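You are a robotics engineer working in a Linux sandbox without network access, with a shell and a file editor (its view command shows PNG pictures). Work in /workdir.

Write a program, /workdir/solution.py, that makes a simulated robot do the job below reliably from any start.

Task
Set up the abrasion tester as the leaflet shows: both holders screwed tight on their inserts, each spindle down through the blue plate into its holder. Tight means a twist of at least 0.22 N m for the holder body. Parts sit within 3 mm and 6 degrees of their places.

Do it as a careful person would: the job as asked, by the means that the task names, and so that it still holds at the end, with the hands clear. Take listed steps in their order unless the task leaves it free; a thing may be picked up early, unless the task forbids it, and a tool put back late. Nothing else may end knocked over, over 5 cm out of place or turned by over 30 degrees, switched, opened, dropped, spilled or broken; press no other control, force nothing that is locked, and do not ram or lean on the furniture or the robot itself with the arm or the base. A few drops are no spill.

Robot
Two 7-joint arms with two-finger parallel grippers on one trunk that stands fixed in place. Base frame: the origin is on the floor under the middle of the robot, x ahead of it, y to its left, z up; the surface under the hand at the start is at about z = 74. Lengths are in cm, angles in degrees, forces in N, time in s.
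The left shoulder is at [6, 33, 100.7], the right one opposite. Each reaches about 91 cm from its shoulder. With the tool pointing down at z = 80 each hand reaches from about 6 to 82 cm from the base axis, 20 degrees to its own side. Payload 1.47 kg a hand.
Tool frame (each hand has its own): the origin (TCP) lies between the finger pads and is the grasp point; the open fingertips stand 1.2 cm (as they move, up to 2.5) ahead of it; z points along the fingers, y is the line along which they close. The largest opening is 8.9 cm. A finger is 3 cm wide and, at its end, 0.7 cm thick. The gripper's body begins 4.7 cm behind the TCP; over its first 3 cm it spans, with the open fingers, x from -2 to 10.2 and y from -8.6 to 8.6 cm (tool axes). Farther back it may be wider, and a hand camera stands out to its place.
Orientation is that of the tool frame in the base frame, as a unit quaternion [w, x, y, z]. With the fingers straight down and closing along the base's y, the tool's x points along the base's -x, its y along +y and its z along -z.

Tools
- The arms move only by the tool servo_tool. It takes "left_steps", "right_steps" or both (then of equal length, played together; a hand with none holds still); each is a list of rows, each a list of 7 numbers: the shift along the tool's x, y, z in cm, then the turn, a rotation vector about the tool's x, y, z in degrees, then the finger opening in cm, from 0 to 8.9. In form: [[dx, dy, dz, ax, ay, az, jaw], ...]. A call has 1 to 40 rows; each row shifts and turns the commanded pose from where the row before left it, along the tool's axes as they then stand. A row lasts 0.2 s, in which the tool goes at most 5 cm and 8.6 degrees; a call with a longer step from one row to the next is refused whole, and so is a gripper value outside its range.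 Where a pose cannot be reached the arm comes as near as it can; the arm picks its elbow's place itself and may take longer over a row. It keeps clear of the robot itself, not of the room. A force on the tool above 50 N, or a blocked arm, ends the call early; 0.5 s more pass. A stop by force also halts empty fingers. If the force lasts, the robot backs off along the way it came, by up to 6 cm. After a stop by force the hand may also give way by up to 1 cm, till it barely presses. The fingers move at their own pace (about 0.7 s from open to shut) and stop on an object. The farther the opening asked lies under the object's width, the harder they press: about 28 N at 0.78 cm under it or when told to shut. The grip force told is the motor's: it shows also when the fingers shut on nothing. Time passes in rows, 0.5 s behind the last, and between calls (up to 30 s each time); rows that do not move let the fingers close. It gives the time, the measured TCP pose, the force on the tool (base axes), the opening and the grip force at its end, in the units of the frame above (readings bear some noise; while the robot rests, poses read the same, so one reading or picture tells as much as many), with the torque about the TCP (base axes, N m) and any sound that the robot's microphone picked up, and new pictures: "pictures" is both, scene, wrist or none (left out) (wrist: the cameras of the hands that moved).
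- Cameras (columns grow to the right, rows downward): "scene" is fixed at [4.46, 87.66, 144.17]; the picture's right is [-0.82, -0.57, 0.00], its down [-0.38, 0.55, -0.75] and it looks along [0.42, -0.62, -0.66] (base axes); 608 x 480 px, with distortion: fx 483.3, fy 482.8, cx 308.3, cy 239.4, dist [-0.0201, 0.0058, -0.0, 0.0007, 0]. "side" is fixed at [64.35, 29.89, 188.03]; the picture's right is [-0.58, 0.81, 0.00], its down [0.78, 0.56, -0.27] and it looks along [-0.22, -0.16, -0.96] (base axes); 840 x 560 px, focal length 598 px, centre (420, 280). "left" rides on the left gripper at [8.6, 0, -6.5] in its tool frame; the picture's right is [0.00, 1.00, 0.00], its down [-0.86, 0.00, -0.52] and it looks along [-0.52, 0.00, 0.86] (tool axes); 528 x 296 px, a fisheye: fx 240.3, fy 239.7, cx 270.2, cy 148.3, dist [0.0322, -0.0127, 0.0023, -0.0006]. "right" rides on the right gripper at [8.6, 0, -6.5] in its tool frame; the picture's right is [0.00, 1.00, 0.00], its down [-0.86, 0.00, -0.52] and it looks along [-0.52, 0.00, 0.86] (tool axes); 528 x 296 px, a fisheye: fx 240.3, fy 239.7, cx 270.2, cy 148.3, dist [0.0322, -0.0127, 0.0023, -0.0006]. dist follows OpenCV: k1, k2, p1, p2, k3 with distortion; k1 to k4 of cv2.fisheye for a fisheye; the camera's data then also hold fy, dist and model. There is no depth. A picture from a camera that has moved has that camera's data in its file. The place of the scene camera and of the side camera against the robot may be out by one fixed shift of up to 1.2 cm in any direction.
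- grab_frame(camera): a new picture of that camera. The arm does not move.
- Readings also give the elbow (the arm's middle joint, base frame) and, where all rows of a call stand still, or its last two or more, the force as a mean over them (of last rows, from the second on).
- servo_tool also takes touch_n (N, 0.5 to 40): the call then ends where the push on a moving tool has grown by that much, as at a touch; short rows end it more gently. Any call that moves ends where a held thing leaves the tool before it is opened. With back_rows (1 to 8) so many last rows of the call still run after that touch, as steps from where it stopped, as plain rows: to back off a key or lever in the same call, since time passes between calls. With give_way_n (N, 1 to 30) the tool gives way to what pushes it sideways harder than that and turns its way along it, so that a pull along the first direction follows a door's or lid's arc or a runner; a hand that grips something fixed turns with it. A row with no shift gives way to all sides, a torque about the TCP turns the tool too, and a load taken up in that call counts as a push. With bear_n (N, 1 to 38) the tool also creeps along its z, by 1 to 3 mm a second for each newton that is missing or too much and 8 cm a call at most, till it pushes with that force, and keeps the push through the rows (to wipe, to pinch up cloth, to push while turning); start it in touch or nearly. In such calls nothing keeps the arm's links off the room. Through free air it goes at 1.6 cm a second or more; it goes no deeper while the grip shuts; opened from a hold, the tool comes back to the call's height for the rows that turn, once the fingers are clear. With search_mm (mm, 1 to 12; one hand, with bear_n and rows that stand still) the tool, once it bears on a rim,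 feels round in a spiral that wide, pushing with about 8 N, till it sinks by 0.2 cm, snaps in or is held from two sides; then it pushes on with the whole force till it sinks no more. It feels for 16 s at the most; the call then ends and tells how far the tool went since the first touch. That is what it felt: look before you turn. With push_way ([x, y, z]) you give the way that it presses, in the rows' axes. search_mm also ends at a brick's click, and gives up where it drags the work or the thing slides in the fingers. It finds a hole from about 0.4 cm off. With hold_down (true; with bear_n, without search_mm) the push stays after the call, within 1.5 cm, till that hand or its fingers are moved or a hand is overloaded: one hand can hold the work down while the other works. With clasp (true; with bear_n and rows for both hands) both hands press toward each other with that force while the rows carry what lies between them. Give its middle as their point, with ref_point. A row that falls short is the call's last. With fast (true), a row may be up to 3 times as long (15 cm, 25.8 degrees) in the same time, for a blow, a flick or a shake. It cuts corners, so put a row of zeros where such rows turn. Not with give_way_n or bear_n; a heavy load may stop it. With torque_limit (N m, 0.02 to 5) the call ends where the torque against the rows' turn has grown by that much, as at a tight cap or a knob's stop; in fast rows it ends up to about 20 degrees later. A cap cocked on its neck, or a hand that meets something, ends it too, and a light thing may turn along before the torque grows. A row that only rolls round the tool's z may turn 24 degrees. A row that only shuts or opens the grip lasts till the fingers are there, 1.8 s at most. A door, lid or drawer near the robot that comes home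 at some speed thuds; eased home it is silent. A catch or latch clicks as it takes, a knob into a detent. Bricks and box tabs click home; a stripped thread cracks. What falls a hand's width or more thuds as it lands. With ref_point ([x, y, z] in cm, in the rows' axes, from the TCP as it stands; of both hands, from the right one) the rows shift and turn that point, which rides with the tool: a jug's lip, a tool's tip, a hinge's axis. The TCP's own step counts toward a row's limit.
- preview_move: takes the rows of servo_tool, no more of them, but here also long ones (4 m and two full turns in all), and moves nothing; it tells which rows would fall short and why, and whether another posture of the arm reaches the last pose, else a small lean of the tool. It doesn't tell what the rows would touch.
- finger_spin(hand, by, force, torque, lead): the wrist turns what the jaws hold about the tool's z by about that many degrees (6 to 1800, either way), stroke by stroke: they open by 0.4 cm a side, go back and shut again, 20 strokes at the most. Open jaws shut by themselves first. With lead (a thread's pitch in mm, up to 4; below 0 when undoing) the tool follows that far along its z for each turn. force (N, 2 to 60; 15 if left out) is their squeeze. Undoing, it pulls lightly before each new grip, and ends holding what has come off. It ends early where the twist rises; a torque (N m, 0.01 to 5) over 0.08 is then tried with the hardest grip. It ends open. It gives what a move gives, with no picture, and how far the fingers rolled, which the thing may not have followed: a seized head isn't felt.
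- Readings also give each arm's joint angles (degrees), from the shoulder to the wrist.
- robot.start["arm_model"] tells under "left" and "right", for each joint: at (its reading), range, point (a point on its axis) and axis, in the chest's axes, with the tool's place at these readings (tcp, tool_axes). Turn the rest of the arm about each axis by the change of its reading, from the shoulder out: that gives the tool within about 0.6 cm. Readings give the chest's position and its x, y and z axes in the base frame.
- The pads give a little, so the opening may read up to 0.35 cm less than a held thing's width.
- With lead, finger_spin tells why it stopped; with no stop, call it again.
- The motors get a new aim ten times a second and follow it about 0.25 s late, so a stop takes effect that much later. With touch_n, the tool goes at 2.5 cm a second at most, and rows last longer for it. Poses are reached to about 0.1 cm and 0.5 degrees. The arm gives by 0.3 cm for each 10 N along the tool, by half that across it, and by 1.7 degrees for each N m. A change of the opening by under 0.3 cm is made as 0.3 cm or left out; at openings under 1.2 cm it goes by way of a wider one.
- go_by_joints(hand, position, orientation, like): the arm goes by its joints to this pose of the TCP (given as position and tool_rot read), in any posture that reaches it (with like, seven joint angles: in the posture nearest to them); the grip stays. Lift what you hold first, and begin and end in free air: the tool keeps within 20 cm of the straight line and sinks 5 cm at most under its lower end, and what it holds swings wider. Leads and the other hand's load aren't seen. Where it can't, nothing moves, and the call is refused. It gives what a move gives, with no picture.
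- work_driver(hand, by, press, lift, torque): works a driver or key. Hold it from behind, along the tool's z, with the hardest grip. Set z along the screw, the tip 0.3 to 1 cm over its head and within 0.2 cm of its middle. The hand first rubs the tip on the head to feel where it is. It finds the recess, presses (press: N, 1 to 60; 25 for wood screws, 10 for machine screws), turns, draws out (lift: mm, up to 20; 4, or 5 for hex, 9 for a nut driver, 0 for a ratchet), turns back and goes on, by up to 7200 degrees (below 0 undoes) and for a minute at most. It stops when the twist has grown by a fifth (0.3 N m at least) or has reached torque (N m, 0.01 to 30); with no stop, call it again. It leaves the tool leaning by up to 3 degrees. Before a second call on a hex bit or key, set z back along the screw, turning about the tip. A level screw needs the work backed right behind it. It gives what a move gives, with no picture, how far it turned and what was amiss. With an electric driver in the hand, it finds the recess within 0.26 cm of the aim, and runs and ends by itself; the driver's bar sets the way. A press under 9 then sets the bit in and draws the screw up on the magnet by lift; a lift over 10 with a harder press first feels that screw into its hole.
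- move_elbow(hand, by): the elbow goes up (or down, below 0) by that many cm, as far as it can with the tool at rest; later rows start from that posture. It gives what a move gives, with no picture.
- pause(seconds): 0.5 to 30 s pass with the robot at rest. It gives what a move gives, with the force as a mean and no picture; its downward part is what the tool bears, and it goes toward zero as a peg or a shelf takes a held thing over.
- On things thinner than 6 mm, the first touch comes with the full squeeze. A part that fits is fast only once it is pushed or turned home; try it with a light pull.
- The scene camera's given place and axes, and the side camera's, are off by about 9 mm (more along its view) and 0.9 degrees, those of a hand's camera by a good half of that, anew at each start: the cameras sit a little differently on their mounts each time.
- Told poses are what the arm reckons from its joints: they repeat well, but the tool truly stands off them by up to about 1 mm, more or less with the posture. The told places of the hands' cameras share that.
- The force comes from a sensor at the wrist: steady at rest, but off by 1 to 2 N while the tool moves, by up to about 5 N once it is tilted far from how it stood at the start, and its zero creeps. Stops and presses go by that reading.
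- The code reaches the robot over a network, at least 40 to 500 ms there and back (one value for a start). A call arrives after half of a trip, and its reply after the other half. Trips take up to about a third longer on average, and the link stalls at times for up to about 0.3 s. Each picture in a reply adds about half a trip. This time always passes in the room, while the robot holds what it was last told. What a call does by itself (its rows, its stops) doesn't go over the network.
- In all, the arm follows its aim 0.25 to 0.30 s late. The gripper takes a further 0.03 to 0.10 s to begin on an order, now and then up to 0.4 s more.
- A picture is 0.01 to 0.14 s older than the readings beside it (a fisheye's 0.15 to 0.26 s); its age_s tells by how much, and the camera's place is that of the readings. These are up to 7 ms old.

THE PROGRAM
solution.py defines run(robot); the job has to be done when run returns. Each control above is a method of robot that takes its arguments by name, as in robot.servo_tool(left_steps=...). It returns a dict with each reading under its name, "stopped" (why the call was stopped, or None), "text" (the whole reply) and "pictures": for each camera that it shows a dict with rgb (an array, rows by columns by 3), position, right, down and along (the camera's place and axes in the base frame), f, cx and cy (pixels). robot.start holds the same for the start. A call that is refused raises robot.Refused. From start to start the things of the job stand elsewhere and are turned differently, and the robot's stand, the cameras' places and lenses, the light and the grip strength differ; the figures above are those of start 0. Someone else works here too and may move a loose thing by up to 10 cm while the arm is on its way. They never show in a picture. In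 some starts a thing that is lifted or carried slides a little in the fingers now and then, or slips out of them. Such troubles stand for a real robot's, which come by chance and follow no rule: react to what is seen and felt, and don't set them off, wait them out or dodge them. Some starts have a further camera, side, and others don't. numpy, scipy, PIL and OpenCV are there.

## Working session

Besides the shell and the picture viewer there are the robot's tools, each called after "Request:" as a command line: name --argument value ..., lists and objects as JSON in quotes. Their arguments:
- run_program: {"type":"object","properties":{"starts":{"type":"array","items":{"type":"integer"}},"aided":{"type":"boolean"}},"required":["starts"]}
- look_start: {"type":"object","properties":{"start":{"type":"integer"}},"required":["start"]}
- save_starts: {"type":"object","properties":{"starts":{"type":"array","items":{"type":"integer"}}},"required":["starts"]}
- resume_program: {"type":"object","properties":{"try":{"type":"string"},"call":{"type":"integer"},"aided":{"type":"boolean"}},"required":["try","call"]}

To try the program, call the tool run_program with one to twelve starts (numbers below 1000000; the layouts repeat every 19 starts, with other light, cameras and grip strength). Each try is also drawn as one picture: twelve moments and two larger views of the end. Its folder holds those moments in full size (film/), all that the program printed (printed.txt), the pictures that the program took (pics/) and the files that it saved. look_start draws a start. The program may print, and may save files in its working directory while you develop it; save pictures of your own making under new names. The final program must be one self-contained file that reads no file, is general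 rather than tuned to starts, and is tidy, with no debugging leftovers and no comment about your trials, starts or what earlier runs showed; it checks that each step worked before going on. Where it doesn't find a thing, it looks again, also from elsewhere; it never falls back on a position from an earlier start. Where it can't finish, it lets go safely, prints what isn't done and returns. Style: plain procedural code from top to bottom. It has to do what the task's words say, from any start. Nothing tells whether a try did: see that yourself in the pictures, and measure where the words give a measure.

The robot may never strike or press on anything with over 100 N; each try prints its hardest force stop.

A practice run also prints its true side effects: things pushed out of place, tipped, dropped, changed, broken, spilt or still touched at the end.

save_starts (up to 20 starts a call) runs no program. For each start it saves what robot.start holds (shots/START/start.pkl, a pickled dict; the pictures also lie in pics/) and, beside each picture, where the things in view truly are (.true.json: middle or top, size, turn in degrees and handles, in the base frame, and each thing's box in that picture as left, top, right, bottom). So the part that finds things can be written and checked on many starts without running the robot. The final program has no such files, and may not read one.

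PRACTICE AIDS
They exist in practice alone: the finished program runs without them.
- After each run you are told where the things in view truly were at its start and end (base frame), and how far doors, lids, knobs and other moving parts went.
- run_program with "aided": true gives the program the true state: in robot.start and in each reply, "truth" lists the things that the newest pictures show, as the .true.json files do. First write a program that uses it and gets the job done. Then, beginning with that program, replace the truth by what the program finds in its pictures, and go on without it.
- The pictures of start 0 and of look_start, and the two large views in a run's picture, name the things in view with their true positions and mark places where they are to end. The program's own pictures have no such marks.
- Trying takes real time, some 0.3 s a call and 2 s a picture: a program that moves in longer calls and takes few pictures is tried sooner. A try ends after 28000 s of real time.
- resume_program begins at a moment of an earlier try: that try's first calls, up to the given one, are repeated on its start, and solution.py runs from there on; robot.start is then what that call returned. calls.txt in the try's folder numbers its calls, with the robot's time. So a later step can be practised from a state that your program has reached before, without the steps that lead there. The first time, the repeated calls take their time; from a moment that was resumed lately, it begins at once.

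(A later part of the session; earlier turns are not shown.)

```bash
cd /workdir; cat motion.py
```

```text
import itertools

import cv2
import numpy as np
from scipy.ndimage import gaussian_filter1d, maximum_filter1d
from scipy.optimize import least_squares
from scipy.spatial.transform import Rotation

HANDS = ("left", "right")
BENCH = 74.0

# Per kind of part (cm): the width that is gripped, the height of the fingertips over the
# part's foot, how much wider the fingers open, and the part's radius and height.
PARTS = {
    "ring": dict(width=0.8, tips=0.2, spare=1.7, radius=6.0, height=1.4),
    "cup": dict(width=4.8, tips=0.2, spare=1.6, radius=2.4, height=1.4),
    "insert": dict(width=1.2, tips=0.75, spare=1.6, radius=1.9, height=1.9),
    "body": dict(width=2.1, tips=2.05, spare=1.6, radius=2.2, height=3.3),
    "ball": dict(width=1.9, tips=0.25, spare=1.4, radius=0.95, height=1.9),
    "plate": dict(width=1.6, tips=0.8, spare=1.8, radius=14.4, height=3.2),
    "spindle": dict(width=0.8, tips=6.7, spare=1.7, radius=1.0, height=9.6),
    "weight": dict(width=5.0, tips=0.3, spare=1.6, radius=2.5, height=2.7),
}

# The tester's base in its own frame: origin on the bench under its middle, x along its
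# length, y toward the three pins.
DISCS = [(7.8, -2.0), (-7.8, -2.0)]
BALL_CUPS = [(11.2, 5.7), (-11.2, 5.7), (0.0, -4.0)]
PINS = [(5.5, 6.0), (-5.5, 6.0), (0.0, 4.7)]
CRANKS = [(x + 0.7, y) for x, y in PINS]
BUSHINGS = [(7.8, -2.9), (-7.8, -2.9)]

# The leaflet's steps: the part, the thing that it goes on, its places in that thing's frame, and
# three heights over the bench: of its foot in place, of the first thing that the foot can meet
# on the way down, and of a ledge that the fingertips cannot pass.
STEPS = [
    ("ring", "base", DISCS, 3.4, 5.5, 4.8),
    ("cup", "base", DISCS, 4.8, 4.8, 0),
    ("insert", "cup", [(0, 0)], 5.1, 6.2, 6.35),
    ("body", "cup", [(0, 0)], 5.9, 7.0, 0),
    ("ball", "base", BALL_CUPS, 7.65, 8.4, 8.45),
    ("plate", "base", [(0, 0.9)], 9.6, 10.8, 0),
    ("spindle", "plate", BUSHINGS, 7.7, 12.2, 0),
    ("weight", "plate", BUSHINGS, 13.85, 17.3, 0),
]

COUNTS = dict(leaflet=1, stand=1, plate=1, ring=2, weight=2, cup=2, body=2, insert=2, ball=3)
SOCKETS = (4.0, 8.6)
STAND_TOP = 0.6
RING_WALL = 5.6
PARKED_JOINTS = [-51, -20, 0, 120, 0, 80, 0]
HANDLE_LENGTH = 5.2
GRIP_GIVE = 1.0
SWEEP_SHIFTS = (0, 6, -6)
TOLERANCES = dict(cup=0.22, body=0.7)
SHOULDER = 1.95
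THREAD_TRAVEL = 0.35
TIGHT = 0.27

state = {}


class Trouble(Exception):
    """A step went wrong in a way that may be tried again."""


class Askew(Trouble):
    """A part was set down beside its place, and where it sits is known."""


class GiveUp(Exception):
    """The job cannot be finished."""


# ---------------------------------------------------------------- arms

def command(name, **arguments):
    try:
        state["reply"] = getattr(state["robot"], name)(**arguments)
    except state["robot"].Refused as refusal:
        raise Trouble(f"the robot refused a move ({refusal})")
    return state["reply"]


def reading(hand, name):
    return np.array(state["reply"][f"{hand}_{name}"], float)


def tool_pose(hand):
    w, x, y, z = reading(hand, "tool_rot")
    return reading(hand, "position"), Rotation.from_quat([x, y, z, w])


def wrap(angle):
    return (angle + 180) % 360 - 180


def about_z(angle):
    return Rotation.from_euler("z", angle, degrees=True)


def attitude(yaw, lean=0.0):
    """Fingers down, the camera on the side given by yaw, the fingers leaning toward that side."""
    return Rotation.from_euler("ZYX", [yaw, -lean, 180], degrees=True)


def yaw_and_lean(hand):
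    x, y, z = tool_pose(hand)[1].as_matrix().T
    return np.degrees(np.arctan2(y[0], -y[1])), np.degrees(np.arctan2(x[2], -z[2]))


def shoulder(hand):
    return np.array(state["robot"].start["arm_model"][hand]["point"][0]) + state["robot"].start["chest position"]


def bearing(hand, position):
    """Direction from the shoulder; the wrist is in the middle of its range at this yaw."""
    away = position - shoulder(hand)
    return np.degrees(np.arctan2(away[1], away[0]))


def stretch(hand, position, rotation):
    """Distance from the shoulder to the wrist joint; the straight arm measures 64.9."""
    axis = rotation.apply([0, 0, 1])
    back = shoulder(hand) - (position - 24.7 * axis)
    return np.hypot(back @ axis, np.linalg.norm(np.cross(back, axis)) - 7.6)


def fingertip(gap):
    """How far the fingertips stand ahead of the TCP at this opening."""
    return np.sqrt(5.5 ** 2 - (gap / 2 - 0.9) ** 2) - 3.0


def play(hand, rows, **options):
    """Sends rows (without their finger opening) in as many calls as it takes."""
    rows = [[*map(float, row), state["jaw"][hand]] for row in rows]
    for first in range(0, len(rows), 40):
        reply = command("servo_tool", **{hand + "_steps": rows[first:first + 40]}, **options)
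        if reply["stopped"]:
            break
    return reply["stopped"]


def still(count):
    return [[0] * 6] * count


def set_jaw(hand, opening):
    state["jaw"][hand] = float(np.clip(opening, 0, 8.9))
    play(hand, still(4))


def path_to(hand, position, yaw, lean, pace):
    """Poses from here to there; the wrist turns the way that stays inside its range."""
    here, (yaw_now, lean_now) = reading(hand, "position"), yaw_and_lean(hand)
    wrist = reading(hand, "joint angles")[6] * (1 if hand == "left" else -1) + bearing(hand, here)
    yaw_now = wrist + wrap(yaw_now - wrist)
    yaw = bearing(hand, position) + wrap(yaw - bearing(hand, position))
    count = int(max(np.linalg.norm(position - here) / pace, np.hypot(yaw - yaw_now, lean - lean_now) / 7.5)) + 1
    return [(here + t * (position - here), attitude(yaw_now + t * (yaw - yaw_now), lean_now + t * (lean - lean_now)))
            for t in np.arange(1, count + 1) / count]


def holds(hand, width):
    return abs(reading(hand, "finger_gap") - width) < 0.35 and reading(hand, "grasp_force") > 5


def follow(hand, poses, touch=None):
    """Takes the hand through these poses; with touch, tells whether it met something."""
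    rows = [[*r0.inv().apply(p1 - p0), *(r0.inv() * r1).as_rotvec(degrees=True)]
            for (p0, r0), (p1, r1) in zip([tool_pose(hand)] + poses, poses)]
    stopped = play(hand, rows + still(1), **({"touch_n": touch} if touch else {}))
    thing, position = state["held"][hand], reading(hand, "position")
    if thing and not holds(hand, thing["grip"]["width"]):
        state["held"][hand] = None
        thing["at"] = np.r_[position[:2], BENCH]
        raise Trouble(f"the {thing['kind']} slipped out")
    if stopped and touch:
        return True
    if stopped or np.linalg.norm(position - poses[-1][0]) > 1.0:
        raise Trouble(f"the {hand} arm did not get to {poses[-1][0].round()}")
    return False


def move(hand, position, yaw=None, lean=None, pace=4.0, touch=None):
    """Moves in a straight line, by pace (cm) a row."""
    if yaw is None:
        yaw, lean = yaw_and_lean(hand)
    return follow(hand, path_to(hand, np.array(position, float), yaw, lean, pace), touch)


def rise(hand, by, pace=2.0):
    move(hand, reading(hand, "position") + [0, 0, by], pace=pace)


def settle(hand, position, yaw, lean, pace=4.0):
    """Moves, then takes out what the arm's own error has left."""
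    for _ in range(4):
        here, rotation = tool_pose(hand)
        if np.linalg.norm(here - position) < 0.06 and (rotation.inv() * attitude(yaw, lean)).magnitude() < 0.006:
            break
        move(hand, position, yaw, lean, pace)


def nudge(hand, shift, tilt=(0, 0, 0), spin=0.0, count=1, **options):
    """Shifts and tilts the commanded pose (base axes) and rolls the tool, keeping any push."""
    into_tool = tool_pose(hand)[1].inv()
    row = np.r_[into_tool.apply(shift), into_tool.apply(tilt)[:2], spin] / count
    return play(hand, [row] * count + still(3), **options)


# ---------------------------------------------------------------- keeping clear

def placed_at(thing, points):
    """Points of a thing's own frame in the robot's frame."""
    return about_z(thing["yaw"]).apply(np.array(points, float)) + thing["at"]


def block(thing, x, y, half_x, half_y, radius, height):
    """An upright obstacle with a rounded rectangle as its plan."""
    return [*placed_at(thing, [x, y, height]), thing["yaw"], half_x, half_y, radius]


def blocks_of(thing):
    kind = thing["kind"]
    if kind == "base":
        return ([block(thing, 0, 0, 15.8, 9.3, 0, 3.4)] + [block(thing, x, y, 0, 0, 5.2, 4.8) for x, y in DISCS]
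                + [block(thing, x, y, 0, 0, 1.3, 8.4) for x, y in BALL_CUPS]
                + [block(thing, x, y, 0, 0, 1.5, 9.1) for x, y in CRANKS]
                + [block(thing, x, y, 0, 0, 0.6, 10.8) for x, y in PINS])
    if kind == "stand":
        return [block(thing, 0, 0, 11.2, 2.8, 0, STAND_TOP)] + [block(thing, x, 0, 0, 0, 1.3, 3.6) for x in SOCKETS]
    if kind == "leaflet":
        return [block(thing, 8 + k, 0, 9 - k, 22, 0, 3.6 * (k + 1)) for k in range(8)]
    if kind == "plate":
        return ([block(thing, 0, 0, 12.8, 6.6, 0, 0.5), block(thing, 0, 0, 2.6, 0.8, 0, 3.2)]
                + [block(thing, x, -2.9, 0, 0, 1.2, 2.6) for x in (-7.8, 7.8)])
    if kind == "spindle":
        return [block(thing, 0, 0, 0, 0, 1.0, 6.2), block(thing, 0, 0, 0, 0, 0.45, 9.6)]
    return [block(thing, 0, 0, 0, 0, PARTS[kind]["radius"], PARTS[kind]["height"])]


def obstacles(without=None):
    found = [b for thing in state["things"] if thing is not without for b in blocks_of(thing)]
    return np.array(found + [[*shoulder(hand)[:2], 135, 0, 0, 0, 9] for hand in HANDS])


def grid(xs, ys, zs):
    return np.array(list(itertools.product(xs, ys, zs)), float)


def finger_points(gap, side):
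    sections = [(0, 1.5, 0.7), (0.9, 1.5, 0.7), (1.7, 1.5, 1.4), (3, 1.5, 1.4), (4, 2, 3.3), (5.5, 2, 3.6), (7, 2, 4.2)]
    return np.vstack([grid(np.linspace(-wide, wide, 5), side * (gap / 2 + np.linspace(0, thick, 3)), [fingertip(gap) - back])
                      for back, wide, thick in sections])


def gripper_points(gap):
    """Points on the fingers, the housing and the camera, in the tool frame."""
    around = np.radians(np.arange(0, 360, 15))
    housing = [np.c_[5.2 * np.cos(around), 6.2 * np.sin(around), np.full(24, z)] for z in (-7.5, -10, -14, -20)]
    camera = grid(np.linspace(3, 10.4, 6), np.linspace(-2.2, 2.2, 4), (-4.7, -8, -11))
    return np.vstack([finger_points(gap, 1), finger_points(gap, -1), *housing, camera])


def load_points(thing):
    """The rim of a held part's foot, in the tool frame."""
    around = np.radians(np.arange(0, 360, 10))
    rim = PARTS[thing["kind"]]["radius"] * np.c_[np.cos(around), np.sin(around), 0 * around]
    return thing["grip"]["in_tool"] + attitude(0, thing["grip"]["lean"]).inv().apply(np.vstack([rim, rim / 2]))


def distances_in_plan(points, blocks):
    offset = points[:, None, :2] - blocks[:, :2]
    cos, sin = np.cos(np.radians(blocks[:, 3])), np.sin(np.radians(blocks[:, 3]))
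    along = np.maximum(abs(offset[..., 0] * cos + offset[..., 1] * sin) - blocks[:, 4], 0)
    across = np.maximum(abs(offset[..., 1] * cos - offset[..., 0] * sin) - blocks[:, 5], 0)
    return np.hypot(along, across) - blocks[:, 6]


def clearances(points, blocks):
    """Least distance of the points from each block."""
    return np.maximum(distances_in_plan(points, blocks), points[:, 2:] - blocks[:, 2]).min(0)


def clear_height(hand, position, rotation):
    """The least height of the TCP at which the hand and its load pass over everything at that place."""
    thing = state["held"][hand]
    points = gripper_points(state["jaw"][hand])
    points = rotation.apply(np.vstack([points, load_points(thing)]) if thing else points) + [*position[:2], 0]
    blocks = obstacles(without=thing)[:-len(HANDS)]
    return np.max(blocks[:, 2] - points[:, 2:] + 1.8, where=distances_in_plan(points, blocks) < 1.8, initial=BENCH)


def upright(start, height, rotation):
    """Poses straight up or down from a place, and a short rest at the end."""
    count = int(abs(height - start[2]) / 2) + 1
    return [(np.r_[start[:2], z], rotation) for z in [*np.linspace(start[2], height, count + 1)[1:], height]]


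def travel(hand, position, yaw, lean, pace=4.0):
    """Goes up, across and down, clear of all things; a load is carried no higher than it has to be."""
    here, rotation = tool_pose(hand)
    path = [(here, rotation)] + path_to(hand, np.r_[position[:2], here[2]], yaw, lean, pace)
    lowest = here[2] if state["held"][hand] else max(here[2], position[2])
    heights = np.array([max(lowest, clear_height(hand, *pose)) for pose in path])
    heights[-1] = max(heights[-1], position[2])
    heights = maximum_filter1d(heights, 3)
    heights = np.minimum(np.maximum.accumulate(heights), np.maximum.accumulate(heights[::-1])[::-1])
    heights = np.max(heights - 2.5 * abs(np.arange(len(path))[:, None] - np.arange(len(path))), axis=1)
    across = [(np.r_[p[:2], height], r) for (p, r), height in zip(path[1:], heights[1:])]
    follow(hand, upright(here, heights[0], rotation) + across + across[-1:])
    if abs(reading(hand, "joint angles")[2]) > 25:
        command("move_elbow", hand=hand, by=30)
    if abs(reading(hand, "position")[2] - position[2]) > 0.5:
        move(hand, position, yaw, lean, pace=2.0)


def elbow_astray(hand):
    return abs(reading(hand, "joint angles")[2]) > 50


def park(hand):
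    """Takes the hand to its own side of the bench, out of the other arm's way, with the elbow up."""
    spot = shoulder(hand) + [24, 30 if hand == "left" else -30, 2]
    if np.linalg.norm(reading(hand, "position") - spot) > 3:
        travel(hand, spot, bearing(hand, spot), 0)
    if abs(reading(hand, "joint angles")[2]) > 20:
        x, y, z, w = attitude(bearing(hand, spot)).as_quat().tolist()
        command("go_by_joints", hand=hand, position=spot.tolist(), orientation=[w, x, y, z], like=PARKED_JOINTS)


def take_turn(hand):
    park(HANDS[1 - HANDS.index(hand)])
    if elbow_astray(hand):
        park(hand)


# ---------------------------------------------------------------- choosing grips

def foot_in_tool(kind, width, lean, side):
    """Where the middle of the part's foot lies in the tool frame when it is gripped."""
    from_corner = 1.5 if lean == 0 or kind in ("plate", "spindle") else 1.0
    over_foot = PARTS[kind]["tips"] + from_corner * np.sin(np.radians(lean))
    on_edge = np.array([from_corner - 1.5, side * RING_WALL, fingertip(width)])
    return on_edge + attitude(0, lean).inv().apply([0, 0, -over_foot])


def pose_cost(hand, foot, yaw, lean, in_tool, points, blocks):
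    """How awkward it is to hold a part with its foot at this place; infinite if it cannot be done."""
    rotation = attitude(yaw, lean)
    position = foot - rotation.apply(in_tool)
    reach = [stretch(hand, position + [0, 0, up], rotation) for up in (0, 14)]
    turn = abs(wrap(yaw - bearing(hand, position)))
    if max(reach) > 63.5 or min(reach) < 17 or turn > 150:
        return np.inf
    points = rotation.apply(points) + position
    gaps = clearances(points, blocks[blocks[:, 2] > points[:, 2].min()])
    if gaps.min() < 0.2:
        return np.inf
    failed = sum(3 / (1 + (wrap(yaw - tried) / 40) ** 2) for arm, place, tried in state["misses"]
                 if arm == hand and np.linalg.norm(place - foot) < 3)
    return (3 * np.sum(np.maximum(1.5 - gaps, 0) ** 2) + 0.4 * max(max(reach) - 59, 0)
            + 0.2 * max(28 - min(reach), 0) + (turn / 150) ** 4 + turn / 600 + failed)


def ways_to_hold(thing):
    """The width between the fingers, the side on which a ring lies, and the yaws that will do."""
    around = np.arange(0, 360, 10)
    if thing["kind"] == "plate":
        return [(PARTS["plate"]["width"], 0, thing["yaw"] + np.array([0, 180])), (HANDLE_LENGTH, 0, thing["yaw"] + np.array([90, 270]))]
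    return [(PARTS[thing["kind"]]["width"], side, around) for side in ((1, -1) if thing["kind"] == "ring" else (0,))]


def best_grip(thing, goal):
    """The hand, lean and yaws with which the thing is best taken from where it is to the goal."""
    kind = thing["kind"]
    blocks = obstacles(without=thing)
    at_goal = blocks[np.hypot(*(blocks[:, :2] - goal["at"][:2]).T) > 1]
    at_start = blocks[np.hypot(*(blocks[:, :2] - thing["at"][:2]).T) > 1]
    best = dict(cost=np.inf)
    for lean, hand, (width, side, yaws) in itertools.product((0, 12, 20, 28, 36), HANDS, ways_to_hold(thing)):
        handicap = (lean / 10) ** 1.5 + 5 * (width == HANDLE_LENGTH)
        if handicap > best["cost"]:
            continue
        in_tool = foot_in_tool(kind, width, lean, side)
        points = np.vstack([gripper_points(width + extra) for extra in (0, PARTS[kind]["spare"])])
        later = yaws + goal["yaw"] - thing["yaw"] if kind == "plate" else yaws
        taking = np.array([pose_cost(hand, thing["at"], yaw, lean, in_tool, points, at_start) for yaw in yaws])
        if np.isinf(taking.min()):
            continue
        leaving = np.array([pose_cost(hand, release_point(kind, goal), yaw, lean, in_tool, points, at_goal) for yaw in later])
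        first, second = [np.argmin(taking + leaving)] * 2 if kind == "plate" else (taking.argmin(), leaving.argmin())
        cost = handicap + taking[first] + leaving[second]
        if cost < best["cost"]:
            best = dict(cost=cost, hand=hand, lean=lean, width=width, in_tool=in_tool, take_yaw=yaws[first], leave_yaw=later[second])
    return best


def release_point(kind, goal):
    """Where the part's foot is when the fingers let go: in its place, or as deep as the ledge lets them."""
    return np.r_[goal["at"][:2], max(goal["at"][2], goal["ledge"] - PARTS[kind]["tips"])]
```

```bash
cd /workdir; cat work.py
```

```text
# ---------------------------------------------------------------- picking and placing

def plan_freedoms(kind):
    return [0, 1, 5] if kind == "plate" else [0, 1]


def over(thing, grip, yaw, clear=1.0):
    """The TCP's place with the fingertips that far over the thing, ready to go down around it."""
    part = PARTS[thing["kind"]]
    return thing["at"] - attitude(yaw, grip["lean"]).apply(grip["in_tool"]) + [0, 0, part["height"] - part["tips"] + clear]


def is_there(view, seen):
    return seen["share"] > 0.62 and (seen["kind"] != "ball" or resemblance(view, seen) > 0.55)


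def pick(thing, grip):
    hand, lean, yaw, kind = grip["hand"], grip["lean"], grip["take_yaw"], thing["kind"]
    take_turn(hand)
    state["jaw"][hand] = 8.0
    travel(hand, over(thing, grip, yaw, 2.0), yaw, lean)
    view = look(hand)
    seen = measure(view, thing, plan_freedoms(kind), span=0.9)
    if not is_there(view, seen):
        raise Trouble(f"the {kind} is not where it was")
    yaw += seen["yaw"] - thing["yaw"]
    thing.update(at=seen["at"], yaw=seen["yaw"])
    position = thing["at"] - attitude(yaw, lean).apply(grip["in_tool"])
    state["jaw"][hand] = grip["width"] + PARTS[kind]["spare"]
    move(hand, over(thing, grip, yaw), yaw, lean, pace=0.4)
    if move(hand, position, yaw, lean, pace=0.5, touch=5):
        raise Trouble(f"the fingers met something on the way to the {kind}")
    settle(hand, position, yaw, lean)
    set_jaw(hand, grip["width"] - GRIP_GIVE)
    if not holds(hand, grip["width"]):
        raise Trouble(f"the grip on the {kind} missed")
    thing["grip"] = dict(grip, take_yaw=yaw, in_tool=grip["in_tool"] + [tool_pose(hand)[1].inv().apply(position - reading(hand, "position"))[0], 0, 0])
    state["held"][hand] = thing
    rise(hand, 4.5 if kind == "spindle" else 2.5, pace=0.7)


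def lower_into_place(hand, position, yaw, lean, beyond, slack):
    """Lowers a held part to its place, hopping around it while the part lands too high."""
    hops = [(0, 0)] + [(r * np.cos(a), r * np.sin(a)) for r, count in ((0.13, 6), (0.26, 8))
                       for a in np.arange(count) * 2 * np.pi / count]
    for hop in hops:
        spot = position + [*hop, 0]
        if hop != (0, 0):
            rise(hand, 0.4)
            move(hand, [*spot[:2], reading(hand, "position")[2]], yaw, lean)
        move(hand, spot - [0, 0, beyond], yaw, lean, pace=0.25, touch=3.5)
        if reading(hand, "position")[2] < position[2] + slack:
            return True
    return False


def aim(thing, goal):
    """Measures the goal and the held part in one picture; returns how far the part has slid down."""
    grip, guide = thing["grip"], goal.get("guide")
    view = look(grip["hand"])
    position, rotation = view["tool"]
    held = dict(kind=thing["kind"], at=position + rotation.apply(grip["in_tool"]), yaw=goal["yaw"])
    if guide and thing["kind"] != "plate":
        seen = measure(behind(view, held), guide, [0, 1], span=0.5)
        if seen["share"] > 0.55:
            goal["at"][:2] = placed_at(seen, [*goal["place"], 0])[:2]
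    if goal["ledge"] > BENCH:
        return 0.0
    return max(held["at"][2] - measure(view, held, [2], span=1.0)["at"][2], 0)


def place(thing, goal, yaw):
    grip, kind = thing["grip"], thing["kind"]
    hand, lean = grip["hand"], grip["lean"]
    from_foot = -attitude(yaw, lean).apply(grip["in_tool"])
    travel(hand, np.r_[goal["at"][:2], goal["entry"] + 3.5] + from_foot, yaw, lean, pace=1.5 if kind == "ball" else 3.0)
    slide = aim(thing, goal)
    settle(hand, np.r_[goal["at"][:2], goal["entry"] + slide + 1.2] + from_foot, yaw, lean, pace=1.0)
    on_ledge = release_point(kind, goal)[2] > goal["at"][2]
    position = release_point(kind, goal) + from_foot + [0, 0, slide]
    if not lower_into_place(hand, position, yaw, lean, 0 if on_ledge else slide + 0.6, 0.9 if kind == "ring" else 0.4):
        raise Trouble(f"the {kind} does not go into its place")
    let_go(hand)
    thing.update(at=goal["at"].copy(), yaw=goal["yaw"])
    move(hand, over(thing, grip, yaw, 1.5), yaw, lean, pace=1.0)
    state["jaw"][hand] = 8.0
    rise(hand, 1.5, pace=0.5)


def let_go(hand):
    thing, state["held"][hand] = state["held"][hand], None
    set_jaw(hand, thing["grip"]["width"] + 1.2)


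def check_placed(hand, thing, goal):
    """Looks whether the part sits in its place; if not, notes where it can be taken hold of again."""
    kind = thing["kind"]
    view = look(hand)
    if kind == "ball":
        if resemblance(view, thing) > 0.55:
            return
        raise Trouble("the ball is not in its cup")
    seen = measure(view, thing, plan_freedoms(kind), span=0.9)
    if not is_there(view, seen):
        raise Trouble(f"the {kind} is not in its place")
    thing.update(at=seen["at"], yaw=seen["yaw"])
    if np.linalg.norm(seen["at"] - goal["at"]) > TOLERANCES.get(kind, 0.3):
        thing["at"][2] = release_point(kind, goal)[2]
        raise Askew(f"the {kind} sits beside its place")


# ---------------------------------------------------------------- screwing

def push(hand, centre, force, zero):
    """Presses the holder down with this force and none sideways; returns the shift that it took."""
    total = np.zeros(3)
    for _ in range(20):
        felt = reading(hand, "mean force") - zero
        position, rotation = tool_pose(hand)
        if abs(felt[2] - force) < 1.2 and np.hypot(*felt[:2]) < 1 + 0.02 * force:
            break
        down = np.clip(0.045 * (force - felt[2]), -0.5, 0.5)
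        shift = np.r_[0.4 * (centre - position)[:2] + 0.025 * felt[:2], -down]
        if total[2] < -0.5:
            shift[:2] -= total[:2] / total[2] * down
        tilt = np.degrees(np.cross(rotation.apply([0, 0, 1]), [0, 0, -1]))
        total += shift
        if nudge(hand, shift, 0.5 * tilt):
            raise Trouble("the push on the holder was stopped")
    return total


def grip_neck(hand, neck, turn):
    """Takes the body by its neck, fingertips on its shoulder; returns the force read without load."""
    yaw = bearing(hand, neck) + turn
    move(hand, neck + [0, 0, 0.5], yaw, 0)
    settle(hand, neck, yaw, 0)
    play(hand, still(3))
    zero = reading(hand, "mean force")
    set_jaw(hand, PARTS["body"]["width"] - GRIP_GIVE)
    if not holds(hand, PARTS["body"]["width"]):
        raise Trouble("the holder body is not between the fingers")
    return zero


def release_neck(hand):
    set_jaw(hand, 3.6)
    nudge(hand, [0, 0, 0.5])


def run_down(hand, neck, seated, strokes):
    """Turns the body down its thread; the push keeps the cup from turning along."""
    for _ in range(strokes):
        shift = push(hand, neck, 13, grip_neck(hand, neck, 135))
        if nudge(hand, [0, 0, -0.075], spin=270, count=18):
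            raise Trouble("the holder body jams")
        nudge(hand, -shift)
        release_neck(hand)
        neck[2] = max(neck[2] - 0.075, seated)


def tighten(hand, neck):
    """Turns the body under a hard push; tells whether it then stands the full twist, all the way down."""
    zero = grip_neck(hand, neck, 50)
    twist_zero = reading(hand, "torque")[2]
    push(hand, neck, 45, zero)
    nudge(hand, [0, 0, 0], spin=60, count=20)
    push(hand, neck, 45, zero)
    is_down = reading(hand, "position")[2] < neck[2] + 0.25
    nudge(hand, [0, 0, 0], spin=-0.6)
    twist = reading(hand, "torque")[2] - twist_zero
    stopped = nudge(hand, [0, 0, 0], spin=30, count=20, torque_limit=float(TIGHT - twist))
    if not stopped:
        push(hand, neck, 2, zero)
    release_neck(hand)
    return is_down and "torque" in (stopped or "")


def look_at_holder(hand, body, neck):
    """Returns the middle of the disc under the holder and the body as it is seen."""
    state["jaw"][hand] = 8.0
    travel(hand, neck + [0, 0, 5], bearing(hand, neck) + 45, 0)
    view, base = look(hand), things_of("base")[0]
    seen = measure(behind(view, body), base, [0, 1], span=0.3)
    discs = [placed_at(seen if seen["share"] > 0.55 else base, [x, y, 0]) for x, y in DISCS]
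    return min(discs, key=lambda disc: np.linalg.norm(disc - neck))[:2], measure(view, body, [0, 1], span=0.9)


def screw_tight(body):
    """Screws the body onto its cup and leaves the holder in the middle of its disc."""
    hand = min(HANDS, key=lambda h: abs(np.linalg.norm((body["at"] - shoulder(h))[:2]) - 48))
    take_turn(hand)
    neck = body["at"] + [0, 0, SHOULDER + fingertip(PARTS["body"]["width"])]
    seated = neck[2] - THREAD_TRAVEL
    neck[:2] = look_at_holder(hand, body, neck)[0]
    state["jaw"][hand] = 4.5
    for strokes in (5, 0, 2, 4):
        run_down(hand, neck, seated, strokes)
        if tighten(hand, neck):
            break
    else:
        raise GiveUp("a holder body does not get tight")
    body["at"] = np.r_[neck[:2], body["at"][2] - THREAD_TRAVEL]
    for _ in range(3):
        for turn in (-45, 45):
            grip_neck(hand, neck, turn)
            release_neck(hand)
        neck[:2], seen = look_at_holder(hand, body, neck)
        if seen["share"] > 0.55 and np.linalg.norm(seen["at"][:2] - neck[:2]) < 0.18:
            return
        state["jaw"][hand] = 4.5
    raise GiveUp("a holder does not stay in the middle of its disc")


# ---------------------------------------------------------------- the job

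def next_move(kind, goals):
    """Pairs loose parts with open places so that all of them can be served."""
    loose = [thing for thing in things_of(kind) if not thing.get("set")]
    if len(loose) < len(goals):
        raise GiveUp(f"a {kind} was not found")
    grips = {(i, j): best_grip(thing, goal) for i, thing in enumerate(loose) for j, goal in enumerate(goals)}
    pairings = [list(enumerate(order)) for order in itertools.permutations(range(len(goals)))]
    pairing = min(pairings, key=lambda pairs: sum(min(grips[pair]["cost"], 50) for pair in pairs))
    i, j = min(pairing, key=lambda pair: grips[pair]["cost"])
    if np.isinf(grips[i, j]["cost"]):
        raise GiveUp(f"a {kind} cannot be reached")
    return loose[i], goals[j], grips[i, j]


def put_back(thing):
    """Returns a held part to where it was taken from."""
    hand = thing["grip"]["hand"]
    rise(hand, 3)
    entry = thing["at"][2] + (3.0 if thing["kind"] == "spindle" else 0)
    place(thing, dict(at=thing["at"], yaw=thing["yaw"], entry=entry, ledge=0), thing["grip"]["take_yaw"])


def back_off(hand):
    set_jaw(hand, max(state["jaw"][hand], reading(hand, "finger_gap") + 1.2) if reading(hand, "grasp_force") > 5 else state["jaw"][hand])
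    rise(hand, 5)


def serve(thing, goal, grip):
    """One attempt to bring a part to its place; after a trouble, the part is left ready for the next."""
    hand = grip["hand"]
    try:
        pick(thing, grip)
        place(thing, goal, grip["leave_yaw"])
        check_placed(hand, thing, goal)
        return True
    except Askew:
        return False
    except Trouble:
        state["misses"].append((hand, reading(hand, "position") + tool_pose(hand)[1].apply(grip["in_tool"]), yaw_and_lean(hand)[0]))
    try:
        if state["held"][hand]:
            put_back(thing)
        else:
            back_off(hand)
    except Trouble:
        if state["held"][hand]:
            raise GiveUp(f"a {thing['kind']} could not be put back")
    find_again(hand, thing)
    return False


def do_step(kind, guide_kind, places, foot, entry, ledge):
    goals = [dict(at=np.r_[placed_at(guide, [*spot, 0])[:2], BENCH + foot], yaw=guide["yaw"], entry=BENCH + entry,
                  ledge=BENCH + ledge, guide=guide, place=spot) for guide in things_of(guide_kind) for spot in places]
    for _ in range(len(goals) + 7):
        thing, goal, grip = next_move(kind, goals)
        if serve(thing, goal, grip):
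            if kind == "body":
                screw_tight(thing)
            thing["set"] = True
            goals = [other for other in goals if other is not goal]
            if not goals:
                return
    raise GiveUp(f"a {kind} could not be set in its place")


def clear_hands():
    """Sets down whatever is still held and takes both hands away."""
    for hand in HANDS:
        try:
            if state["held"][hand]:
                move(hand, np.r_[reading(hand, "position")[:2], BENCH], pace=0.5, touch=4)
                let_go(hand)
            if reading(hand, "position")[2] < BENCH + 20:
                back_off(hand)
            park(hand)
        except Trouble as trouble:
            print(f"The hands are not clear: {trouble}.")


def run(robot):
    cv2.setNumThreads(1)
    state.update(robot=robot, reply=robot.start, things=[], misses=[], held=dict.fromkeys(HANDS),
                 jaw=dict.fromkeys(HANDS, 8.9), correction={hand: np.zeros(6) for hand in HANDS})
    state["bench tint"] = {}
    steps = list(STEPS)
    try:
        survey()
        while steps:
            do_step(*steps[0])
            steps.pop(0)
    except (GiveUp, Trouble) as reason:
        print(f"Stopped because {reason}. Not done: the steps for {', '.join(step[0] for step in steps)}.")
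    clear_hands()
```

```bash
cd /workdir; cat vision.py
```

```text
# ---------------------------------------------------------------- cameras

def camera_of(view, correction=None):
    """Place and axes of a hand camera, corrected for how it sits on its mount."""
    correction = state["correction"][view["hand"]] if correction is None else correction
    axes = np.array([view["right"], view["down"], view["along"]])
    return view["position"] + correction[:3] @ axes, Rotation.from_rotvec(correction[3:], degrees=True).as_matrix() @ axes


def project(view, points, correction=None):
    place, axes = camera_of(view, correction)
    x, y, z = np.moveaxis((points - place) @ axes.T, -1, 0)
    aside = np.hypot(x, y) + 1e-9
    angle = np.minimum(np.arctan2(aside, z), 1.5)
    scale = angle * np.polyval([*view["dist"][::-1], 1], angle ** 2) / aside
    return np.stack([view["cx"] + view["f"] * scale * x, view["cy"] + view["fy"] * scale * y], -1)


def sample(image, pixels):
    flat = pixels.reshape(-1, pixels.shape[-2], 2).astype(np.float32)
    return cv2.remap(image, flat, None, cv2.INTER_LINEAR).reshape(pixels.shape[:-1] + image.shape[2:])


def look(hand):
    view = {key: np.array(value) if isinstance(value, list) else value
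            for key, value in state["robot"].grab_frame(camera=hand)["pictures"][hand].items()}
    view.update(hand=hand, tool=tool_pose(hand), gap=float(reading(hand, "finger_gap")))
    view["clear"] = clear_pixels(view)
    if hand in state["bench tint"]:
        view["colours"] = colours(view)
    return view


def clear_pixels(view):
    """1 where the picture shows the room, 0 on the fingers and outside the lens's circle."""
    height, width = view["rgb"].shape[:2]
    clear = np.zeros((height, width), np.float32)
    cv2.circle(clear, (round(view["cx"]), round(view["cy"])), round(1.03 * view["f"]), 1, -1)
    position, rotation = view["tool"]
    for side in (1, -1):
        sections = project(view, rotation.apply(finger_points(view["gap"], side)) + position).reshape(-1, 15, 2)
        for pair in zip(sections, sections[1:]):
            cv2.fillConvexPoly(clear, cv2.convexHull(np.vstack(pair).round().astype(np.int32)), 0)
    margin = 7 if state["correction"][view["hand"]].any() else 41
    return cv2.erode(clear, np.ones((margin, margin)))


def behind(view, thing):
    """The view without the pixels that this round part covers."""
    part = PARTS[thing["kind"]]
    rims = np.stack([circle(part["radius"] + 0.15, z)[:, 0] for z in (0, part["height"])], 1) + thing["at"]
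    pixels = project(view, rims).round().astype(np.int32)
    clear = view["clear"].copy()
    for piece in zip(pixels, np.roll(pixels, 1, 0)) if thing["kind"] == "ring" else [pixels]:
        hull = cv2.convexHull(np.vstack(piece))
        cv2.polylines(cv2.fillConvexPoly(clear, hull, 0), [hull], True, 0, 5)
    return dict(view, clear=clear)


def ramp(value, zero, one):
    return np.clip((value - zero) / (one - zero), 0, 1)


def tints(view):
    """Red and blue against green, and brightness, as logarithms."""
    red, green, blue = cv2.split(np.log(cv2.GaussianBlur(view["rgb"].astype(np.float32), (0, 0), 0.7) + 8))
    return np.dstack([red - green, blue - green, green])


def bench_tint(views):
    pixels = np.vstack([tints(view).reshape(-1, 3) for view in views])
    pixels = pixels[(pixels[:, 1] < 0.25) & (pixels[:, 2] > 4.2)]
    return np.median(pixels[pixels[:, 0] < np.percentile(pixels[:, 0], 20) + 0.1], axis=0)


def colours(view):
    """How much each pixel is of each colour, judged against the bench's teal in the same camera."""
    warm, blue, light = cv2.split(tints(view) - state["bench tint"][view["hand"]])
    teal = ramp(np.hypot(warm, blue), 0.24, 0.08)
    grey = ramp(warm, 0.08, 0.24) * ramp(warm, 0.7, 0.55) * ramp(abs(blue), 0.42, 0.3)
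    dark = grey * ramp(light, -0.3, -0.55)
    shiny = (1 - teal) * ramp(light, -0.55, -0.3)
    detail = abs(cv2.GaussianBlur(light, (0, 0), 0.7) - cv2.GaussianBlur(light, (0, 0), 2.5))
    maps = dict(teal=teal, other=1 - teal, grey=grey, dark=dark, shiny=shiny, dull=1 - shiny,
                white=grey * ramp(light, -0.3, 0), cloth=grey * ramp(blue, -0.12, -0.2),
                red=ramp(warm, 0.6, 0.95) * ramp(blue, -0.45, -0.25), brass=ramp(blue, -0.25, -0.5),
                blue=ramp(blue, 0.2, 0.4) * ramp(warm, 0.3, 0.15),
                busy=ramp(cv2.GaussianBlur(detail, (0, 0), 1.5), 0.012, 0.05))
    return {name: (255 * share).astype(np.uint8) for name, share in maps.items()}


# ---------------------------------------------------------------- finding things by their colours

def patch(colour, height, outer, inner=0.0, x=0.0, y=0.0, half_x=0.0, half_y=0.0):
    """A level area of one colour: all points between two distances from a rectangle."""
    return colour, height, outer, inner, x, y, half_x, half_y


LOOKS = {
    "base": [patch("white", 3.4, 0.1, half_x=15, half_y=8.5), patch("teal", 0, 3.5, 1.5, half_x=15.8, half_y=9.3)]
    + [patch("cloth", 4.8, 4.5, x=x, y=y) for x, y in DISCS] + [patch("red", 9.0, 1.5, x=x, y=y) for x, y in CRANKS],
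    "leaflet": [patch("white", 1.5, 0.1, x=1.8, half_x=1.2, half_y=20.5), patch("teal", 0, 0.1, x=-1.5, half_x=1.2, half_y=21)]
    + [patch("white", 1.5, 1, x=1.8, y=y) for y in (-20, 20)] + [patch("teal", 0, 1, x=1, y=y) for y in (-22.3, 22.3)],
    "stand": [patch("dark", 0.6, 0.1, half_x=10.8, half_y=2.4), patch("teal", 0, 1.5, 0.4, half_x=11.2, half_y=2.8)]
    + [patch("busy", 9, 0.8, x=x) for x in SOCKETS],
    "plate": [patch("blue", 0.4, 0.1, y=0.8, half_x=9.8, half_y=5.4), patch("teal", 0, 0.5, y=7.6, half_x=12)]
    + [patch("brass", 2.2, 1.1, x=x, y=-2.9) for x in (-7.8, 7.8)] + [patch("blue", 0.4, 1.3, x=x, y=5) for x in (-11.3, 11.3)],
    "ring": [patch("other", 1.2, 6.0, 5.3), patch("teal", 0, 4.4), patch("teal", 0, 7.5, 6.8)],
    "spindle": [patch("other", 6.2, 0.9, 0.5)],
    "weight": [patch("red", 2.7, 2.4, 1.9), patch("red", 2.7, 1.9, 0.8), patch("teal", 0, 4.6, 3.8)],
    "cup": [patch("red", 0.5, 1.5), patch("grey", 1.4, 2.4, 2.1)],
    "body": [patch("brass", 1.2, 2.1, 1.2), patch("brass", 3.0, 1.0), patch("teal", 0, 4, 3.2)],
    "insert": [patch("white", 0.4, 1.8), patch("teal", 0, 3.0, 2.3)],
    "ball": [patch("shiny", 1.2, 0.5), patch("shiny", 1.2, 0.8), patch("teal", 0, 6, 3)]
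    + [patch("dull", 1.2, 0.4, x=x, y=y) for x in (-1.15, 1.15) for y in (-1.15, 1.15)],
}


def seen_from_above(views, ground, height, names):
    """Maps of these colours at one height; steep and near views count most."""
    totals, weights = dict.fromkeys(names, 0), 1e-4
    points = ground + [0, 0, height]
    for view in views:
        pixels = project(view, points)
        away = camera_of(view)[0] - points
        distance = np.sqrt(np.einsum("...i,...i", away, away))
        weight = sample(view["clear"], pixels) * np.maximum(away[..., 2] / distance, 0) ** 5 * (30 / distance) ** 2
        totals = {name: total + weight * sample(view["colours"][name], pixels) for name, total in totals.items()}
        weights = weights + weight
    return {name: (total / weights / 255).astype(np.float32) for name, total in totals.items()}


def match(views, looks, centre, half_size, step, yaws=(0,)):
    """How well each place around the centre has these looks, and at which yaw."""
    margin = max(outer + np.hypot(abs(x) + hx, abs(y) + hy) for _, _, outer, _, x, y, hx, hy in looks)
    border, *halves = [round(half / step) for half in (margin, *np.add(half_size, margin))]
    ground = grid(*[step * np.arange(-n, n + 1) for n in halves], [0]).reshape(2 * halves[0] + 1, -1, 3) + centre
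    window = grid(*[step * np.arange(-border, border + 1)] * 2, [0])
    maps = {height: seen_from_above(views, ground, height, {look[0] for look in looks if look[1] == height})
            for height in {look[1] for look in looks}}
    scores = np.ones((len(yaws), *ground.shape[:2]), np.float32)
    for score, yaw in zip(scores, yaws):
        own = about_z(-yaw).apply(window)[:, :2]
        for colour, height, outer, inner, x, y, half_x, half_y in looks:
            distance = np.linalg.norm(np.maximum(abs(own - [x, y]) - [half_x, half_y], 0), axis=1)
            kernel = ramp(distance - outer, step / 2, -step / 2) * (ramp(distance - inner, -step / 2, step / 2) if inner else 1)
            kernel = (kernel / kernel.sum()).reshape(2 * border + 1, -1)
            score *= np.maximum(cv2.filter2D(maps[height][colour], -1, kernel), 0.01) ** (1 / len(looks))
    inside = (slice(border, -border),) * 2
    return ground[inside].reshape(-1, 3), scores.max(0)[inside].ravel(), np.array(yaws, float)[scores.argmax(0)[inside]].ravel()


def resemblance(view, thing):
    """How well the picture has the thing's own colours where it is believed to be (0 to 1)."""
    looks = [look for look in LOOKS[thing["kind"]] if look[0] not in ("teal", "dull")]
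    return match([view], looks, thing["at"], (0, 0), 0.15, [thing["yaw"]])[1][0]


def find_on_bench(views, kind, count, known, least=0.7, centre=(60, 17), half_size=(44, 68)):
    """The best places for that kind of thing that lie clear of the things already known."""
    step, yaws = (0.6, np.arange(0, 360, 3)) if kind in ("base", "leaflet", "stand", "plate") else (0.25, [0])
    places, scores, yaws = match(views, LOOKS[kind], [*centre, BENCH], half_size, step, yaws)
    taken = [b for thing in known for b in blocks_of(thing)[thing["kind"] == "stand":]]
    found = []
    while len(found) < count and scores.max() > least:
        best = scores.argmax()
        thing = dict(kind=kind, at=places[best].copy(), yaw=yaws[best], score=scores[best])
        scores[np.linalg.norm(places - places[best], axis=1) < 1.6 * PARTS.get(kind, PARTS["ring"])["radius"]] = 0
        if not taken or clearances(places[best][None], np.array(taken)).min() > 0.6:
            found.append(thing)
    for thing, stand in itertools.product(found, [t for t in known if t["kind"] == "stand"]):
        if clearances(thing["at"][None], np.array(blocks_of(stand))).min() <= 0:
            thing["at"][2] += STAND_TOP
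    return found


# ---------------------------------------------------------------- measuring things by their edges

# The rims of the round parts: radius, height, and whether only the side toward the eye shows.
RIMS = {
    "ring": [(5.98, 1.42, False), (5.28, 1.37, False)],
    "cup": [(2.0, 1.31, False), (2.35, 1.4, False), (2.38, 0.13, True)],
    "insert": [(0.61, 1.82, False), (1.88, 0.55, False)],
    "body": [(1.09, 3.3, False), (0.57, 3.13, False), (2.14, 1.91, False), (1.94, 0.12, True)],
    "spindle": [(0.38, 9.55, False), (0.99, 6.2, False), (0.96, 5.28, True)],
    "weight": [(2.49, 2.72, False), (0.44, 2.62, False), (2.49, 0.12, True)],
}
PLATE_OUTLINE = [(12.8, 6.6), (12.8, 3.6), (10, -5), (1.8, -6.6), (-1.8, -6.6), (-10, -5), (-12.8, 3.6), (-12.8, 6.6)]


def circle(radius, height, x=0.0, y=0.0, middle=0.0, span=360.0):
    """Points along an arc, each with a second point a little farther on."""
    count = int(np.clip(radius * 20, 12, 72) * span / 360) + 1
    angles = np.radians(middle + span * ((np.arange(count) + 0.5) / count - 0.5))[:, None] + [0, 0.01]
    return np.stack([x + radius * np.cos(angles), y + radius * np.sin(angles), np.full_like(angles, height)], -1)


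def line(start, end, count):
    steps = (np.arange(count)[:, None, None] + [[0.5], [0.51]]) / count
    return np.array(start) + steps * np.subtract(end, start)


def outline(corners, height):
    return np.vstack([line([*a, height], [*b, height], int(np.linalg.norm(np.subtract(a, b))) + 2)
                      for a, b in zip(corners, corners[1:] + corners[:1])])


def drum(eye, radius, bottom, top, x=0.0, y=0.0):
    """The outline of an upright cylinder: the far half of its top and the near half of its bottom."""
    toward = np.degrees(np.arctan2(eye[1] - y, eye[0] - x))
    return np.vstack([circle(radius, top, x, y, toward + 180, 170), circle(radius, bottom, x, y, toward, 170)])


def slot(x, y, way):
    along, across = about_z(way).apply([[1.12, 0, 0], [0, 0.615, 0]])
    middle = np.array([x, y, 0.44])
    return np.vstack([line(middle - along + side * across, middle + along + side * across, 5) for side in (1, -1)]
                     + [circle(0.615, 0.44, *(middle + side * along)[:2], way + 90 - 90 * side, 180) for side in (1, -1)])


def edges_of(kind, eye):
    """The edges that a thing shows to an eye, both in the thing's own frame."""
    if kind == "base":
        sides = [line([-14, y, 3.17], [14, y, 3.17], 24) for y in (-9.3, 9.3) if eye[1] / y < 0.8]
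        ends = [line([x, -8, 3.17], [x, 8, 3.17], 14) for x in (-15.8, 15.8) if eye[0] / x < 0.9]
        return np.vstack(sides + ends + [circle(4.95, 4.8, x, y) for x, y in DISCS]
                         + [drum(eye, 1.27, 7.3, 8.4, x, y) for x, y in BALL_CUPS]
                         + [drum(eye, 1.47, 8.3, 9.15, x, y) for x, y in CRANKS]
                         + [circle(0.3, 3.5, x, y) for x in (-14.8, 14.8) for y in (-8.3, 8.3)])
    if kind == "plate":
        return np.vstack([outline(PLATE_OUTLINE, 0.44), slot(5.5, 5.05, 0), slot(-5.5, 5.05, 0), slot(0, 3.82, 90)]
                         + [circle(1.18, 2.57, x, -2.9) for x in (-7.8, 7.8)])
    if kind == "stand":
        return outline([(11.2, 2.8), (11.2, -2.8), (-11.2, -2.8), (-11.2, 2.8)], STAND_TOP)
    if kind == "ball":
        # What stands out on the polished ball is the mirrored horizon.
        middle = np.array([0, 0, 0.95])
        normals = circle(2, 0) / 2 + (eye - middle) / np.linalg.norm(eye - middle)
        return middle + 0.95 * normals / np.linalg.norm(normals, axis=-1, keepdims=True)
    toward, away = np.degrees(np.arctan2(eye[1], eye[0])), np.hypot(*eye[:2])
    return np.vstack([circle(radius, height, middle=toward, span=2 * np.degrees(np.arccos(radius / away)) - 10 if near else 360)
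                      for radius, height, near in RIMS[kind] if not near or away > 1.3 * radius])


def edges_in(view, thing):
    return edges_of(thing["kind"], about_z(-thing["yaw"]).apply(camera_of(view)[0] - thing["at"]))


def pixels_and_normals(view, edges, correction=None):
    pixels = project(view, edges, correction)
    along = pixels[..., 1, :] - pixels[..., 0, :]
    along /= np.linalg.norm(along, axis=-1, keepdims=True) + 1e-9
    return pixels[..., 0, :], along[..., ::-1] * [-1, 1]


def nearest_edges(view, edges, reach, correction):
    """For each point of the model, the strongest step in colour across it within reach (pixels)."""
    pixels, normals = pixels_and_normals(view, edges, correction)
    across = np.arange(-reach - 2, reach + 2.01, 0.25)
    lanes = pixels[:, None] + across[:, None] * normals[:, None]
    profile = sum(sample(view["rgb"].astype(np.float32), lanes + k * normals[:, None, ::-1] * [1, -1]) for k in (-1, 0, 1)) / 3
    steps = 4 * np.linalg.norm(gaussian_filter1d(profile, 2.5, axis=1, order=1), axis=2)
    peaks = steps * (steps >= np.maximum(np.roll(steps, 1, 1), np.roll(steps, -1, 1)))
    best = 8 + np.argmax((peaks * np.exp(-0.5 * (across / reach) ** 2))[:, 8:-8], axis=1)
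    before, peak, after = (steps[np.arange(len(best)), best + k] for k in (-1, 0, 1))
    found = (peaks[np.arange(len(best)), best] > 4) & (sample(view["clear"], pixels) > 0.9)
    offsets = across[best] + 0.125 * (before - after) / np.minimum(before - 2 * peak + after, -1e-6)
    return pixels + offsets[:, None] * normals, normals, found


def fit_edges(views, model, start, spread, reaches):
    """Adjusts the values until model(values, view), edges and a camera correction, lies on the pictures' edges.

    Returns the values and the share of the visible edge points that lie within a pixel of an edge."""
    values = np.array(start, float)
    for reach in reaches:
        targets = [nearest_edges(view, edges, reach, correction) for view in views for edges, correction in [model(values, view)]]

        def misses(trial):
            return np.concatenate([np.sum((project(view, edges[:, 0], correction) - pixels) * normals, axis=1)[found]
                                   for view, (pixels, normals, found) in zip(views, targets)
                                   for edges, correction in [model(trial, view)]] + [0.3 * (trial - start) / spread])

        result = least_squares(misses, values, loss="cauchy", f_scale=max(0.5, reach / 4), max_nfev=12)
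        values = result.x
    visible = sum(np.sum(sample(view["clear"], project(view, edges[:, 0], correction)) > 0.9)
                  for view in views for edges, correction in [model(values, view)])
    return values, np.sum(abs(result.fun[:-len(values)]) < 1) / max(visible, 20)


def edge_strength(view, edges):
    """How clearly the picture shows these edges (0 to 1), for any number of trial poses."""
    smooth = cv2.GaussianBlur(view["rgb"].astype(np.float32), (0, 0), 0.9)
    pixels, normals = pixels_and_normals(view, edges)
    steps = np.linalg.norm(sample(smooth, pixels + normals) - sample(smooth, pixels - normals), axis=-1)
    clear = sample(view["clear"], pixels)
    return np.sum(clear * steps / (steps + 25), -1) / (clear.sum(-1) + 3)


def measure(view, thing, free, span=0.6):
    """Fits the thing's pose to a picture; free lists which of x, y, z, tilt x, tilt y, yaw may change.

    Returns the thing as it is seen, with its tilt and the share of its edges that were found."""
    shape = edges_in(view, thing)

    def posed(values):
        change = np.zeros(6)
        change[free] = values
        rotation = Rotation.from_rotvec(change[3:], degrees=True) * about_z(thing["yaw"])
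        return change, shape @ rotation.as_matrix().T + thing["at"] + change[:3]

    steps = np.arange(-round(span / 0.05), round(span / 0.05) + 1) * 0.05
    shifts = grid(*[steps if axis in free and (axis < 2 or len(free) == 1) else [0] for axis in range(3)])
    strength = edge_strength(view, posed(0)[1] + shifts[:, None, None])
    start = np.r_[shifts[np.argmax(strength - 0.05 * np.linalg.norm(shifts, axis=1))], 0, 0, 0][free]
    spread = np.array([0.3, 0.3, 0.3, 3, 3, 3])[free]
    reaches = (3, 2) if max(free) < 3 else (8, 5, 3, 2)
    values, share = fit_edges([view], lambda trial, _: (posed(trial)[1], None), start, spread, reaches)
    change = posed(values)[0]
    return dict(kind=thing["kind"], at=thing["at"] + change[:3], yaw=thing["yaw"] + change[5], tilt=change[3:5], share=share)


def calibrate(views, base):
    """Finds the base's exact place together with how each camera sits on its mount."""
    shapes = {id(view): edges_in(view, base) for view in views}

    def model(values, view):
        edges = shapes[id(view)] @ about_z(values[2]).as_matrix().T + [*values[:2], BENCH]
        return edges, values[3:9] if view["hand"] == "left" else values[9:]

    start = np.r_[base["at"][:2], base["yaw"], state["correction"]["left"], state["correction"]["right"]]
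    values, share = fit_edges(views, model, start, 1.0, (16, 12, 8, 5, 4, 3))
    base.update(at=np.r_[values[:2], BENCH], yaw=values[2])
    state["correction"] = dict(left=values[3:9], right=values[9:])
    return share
```

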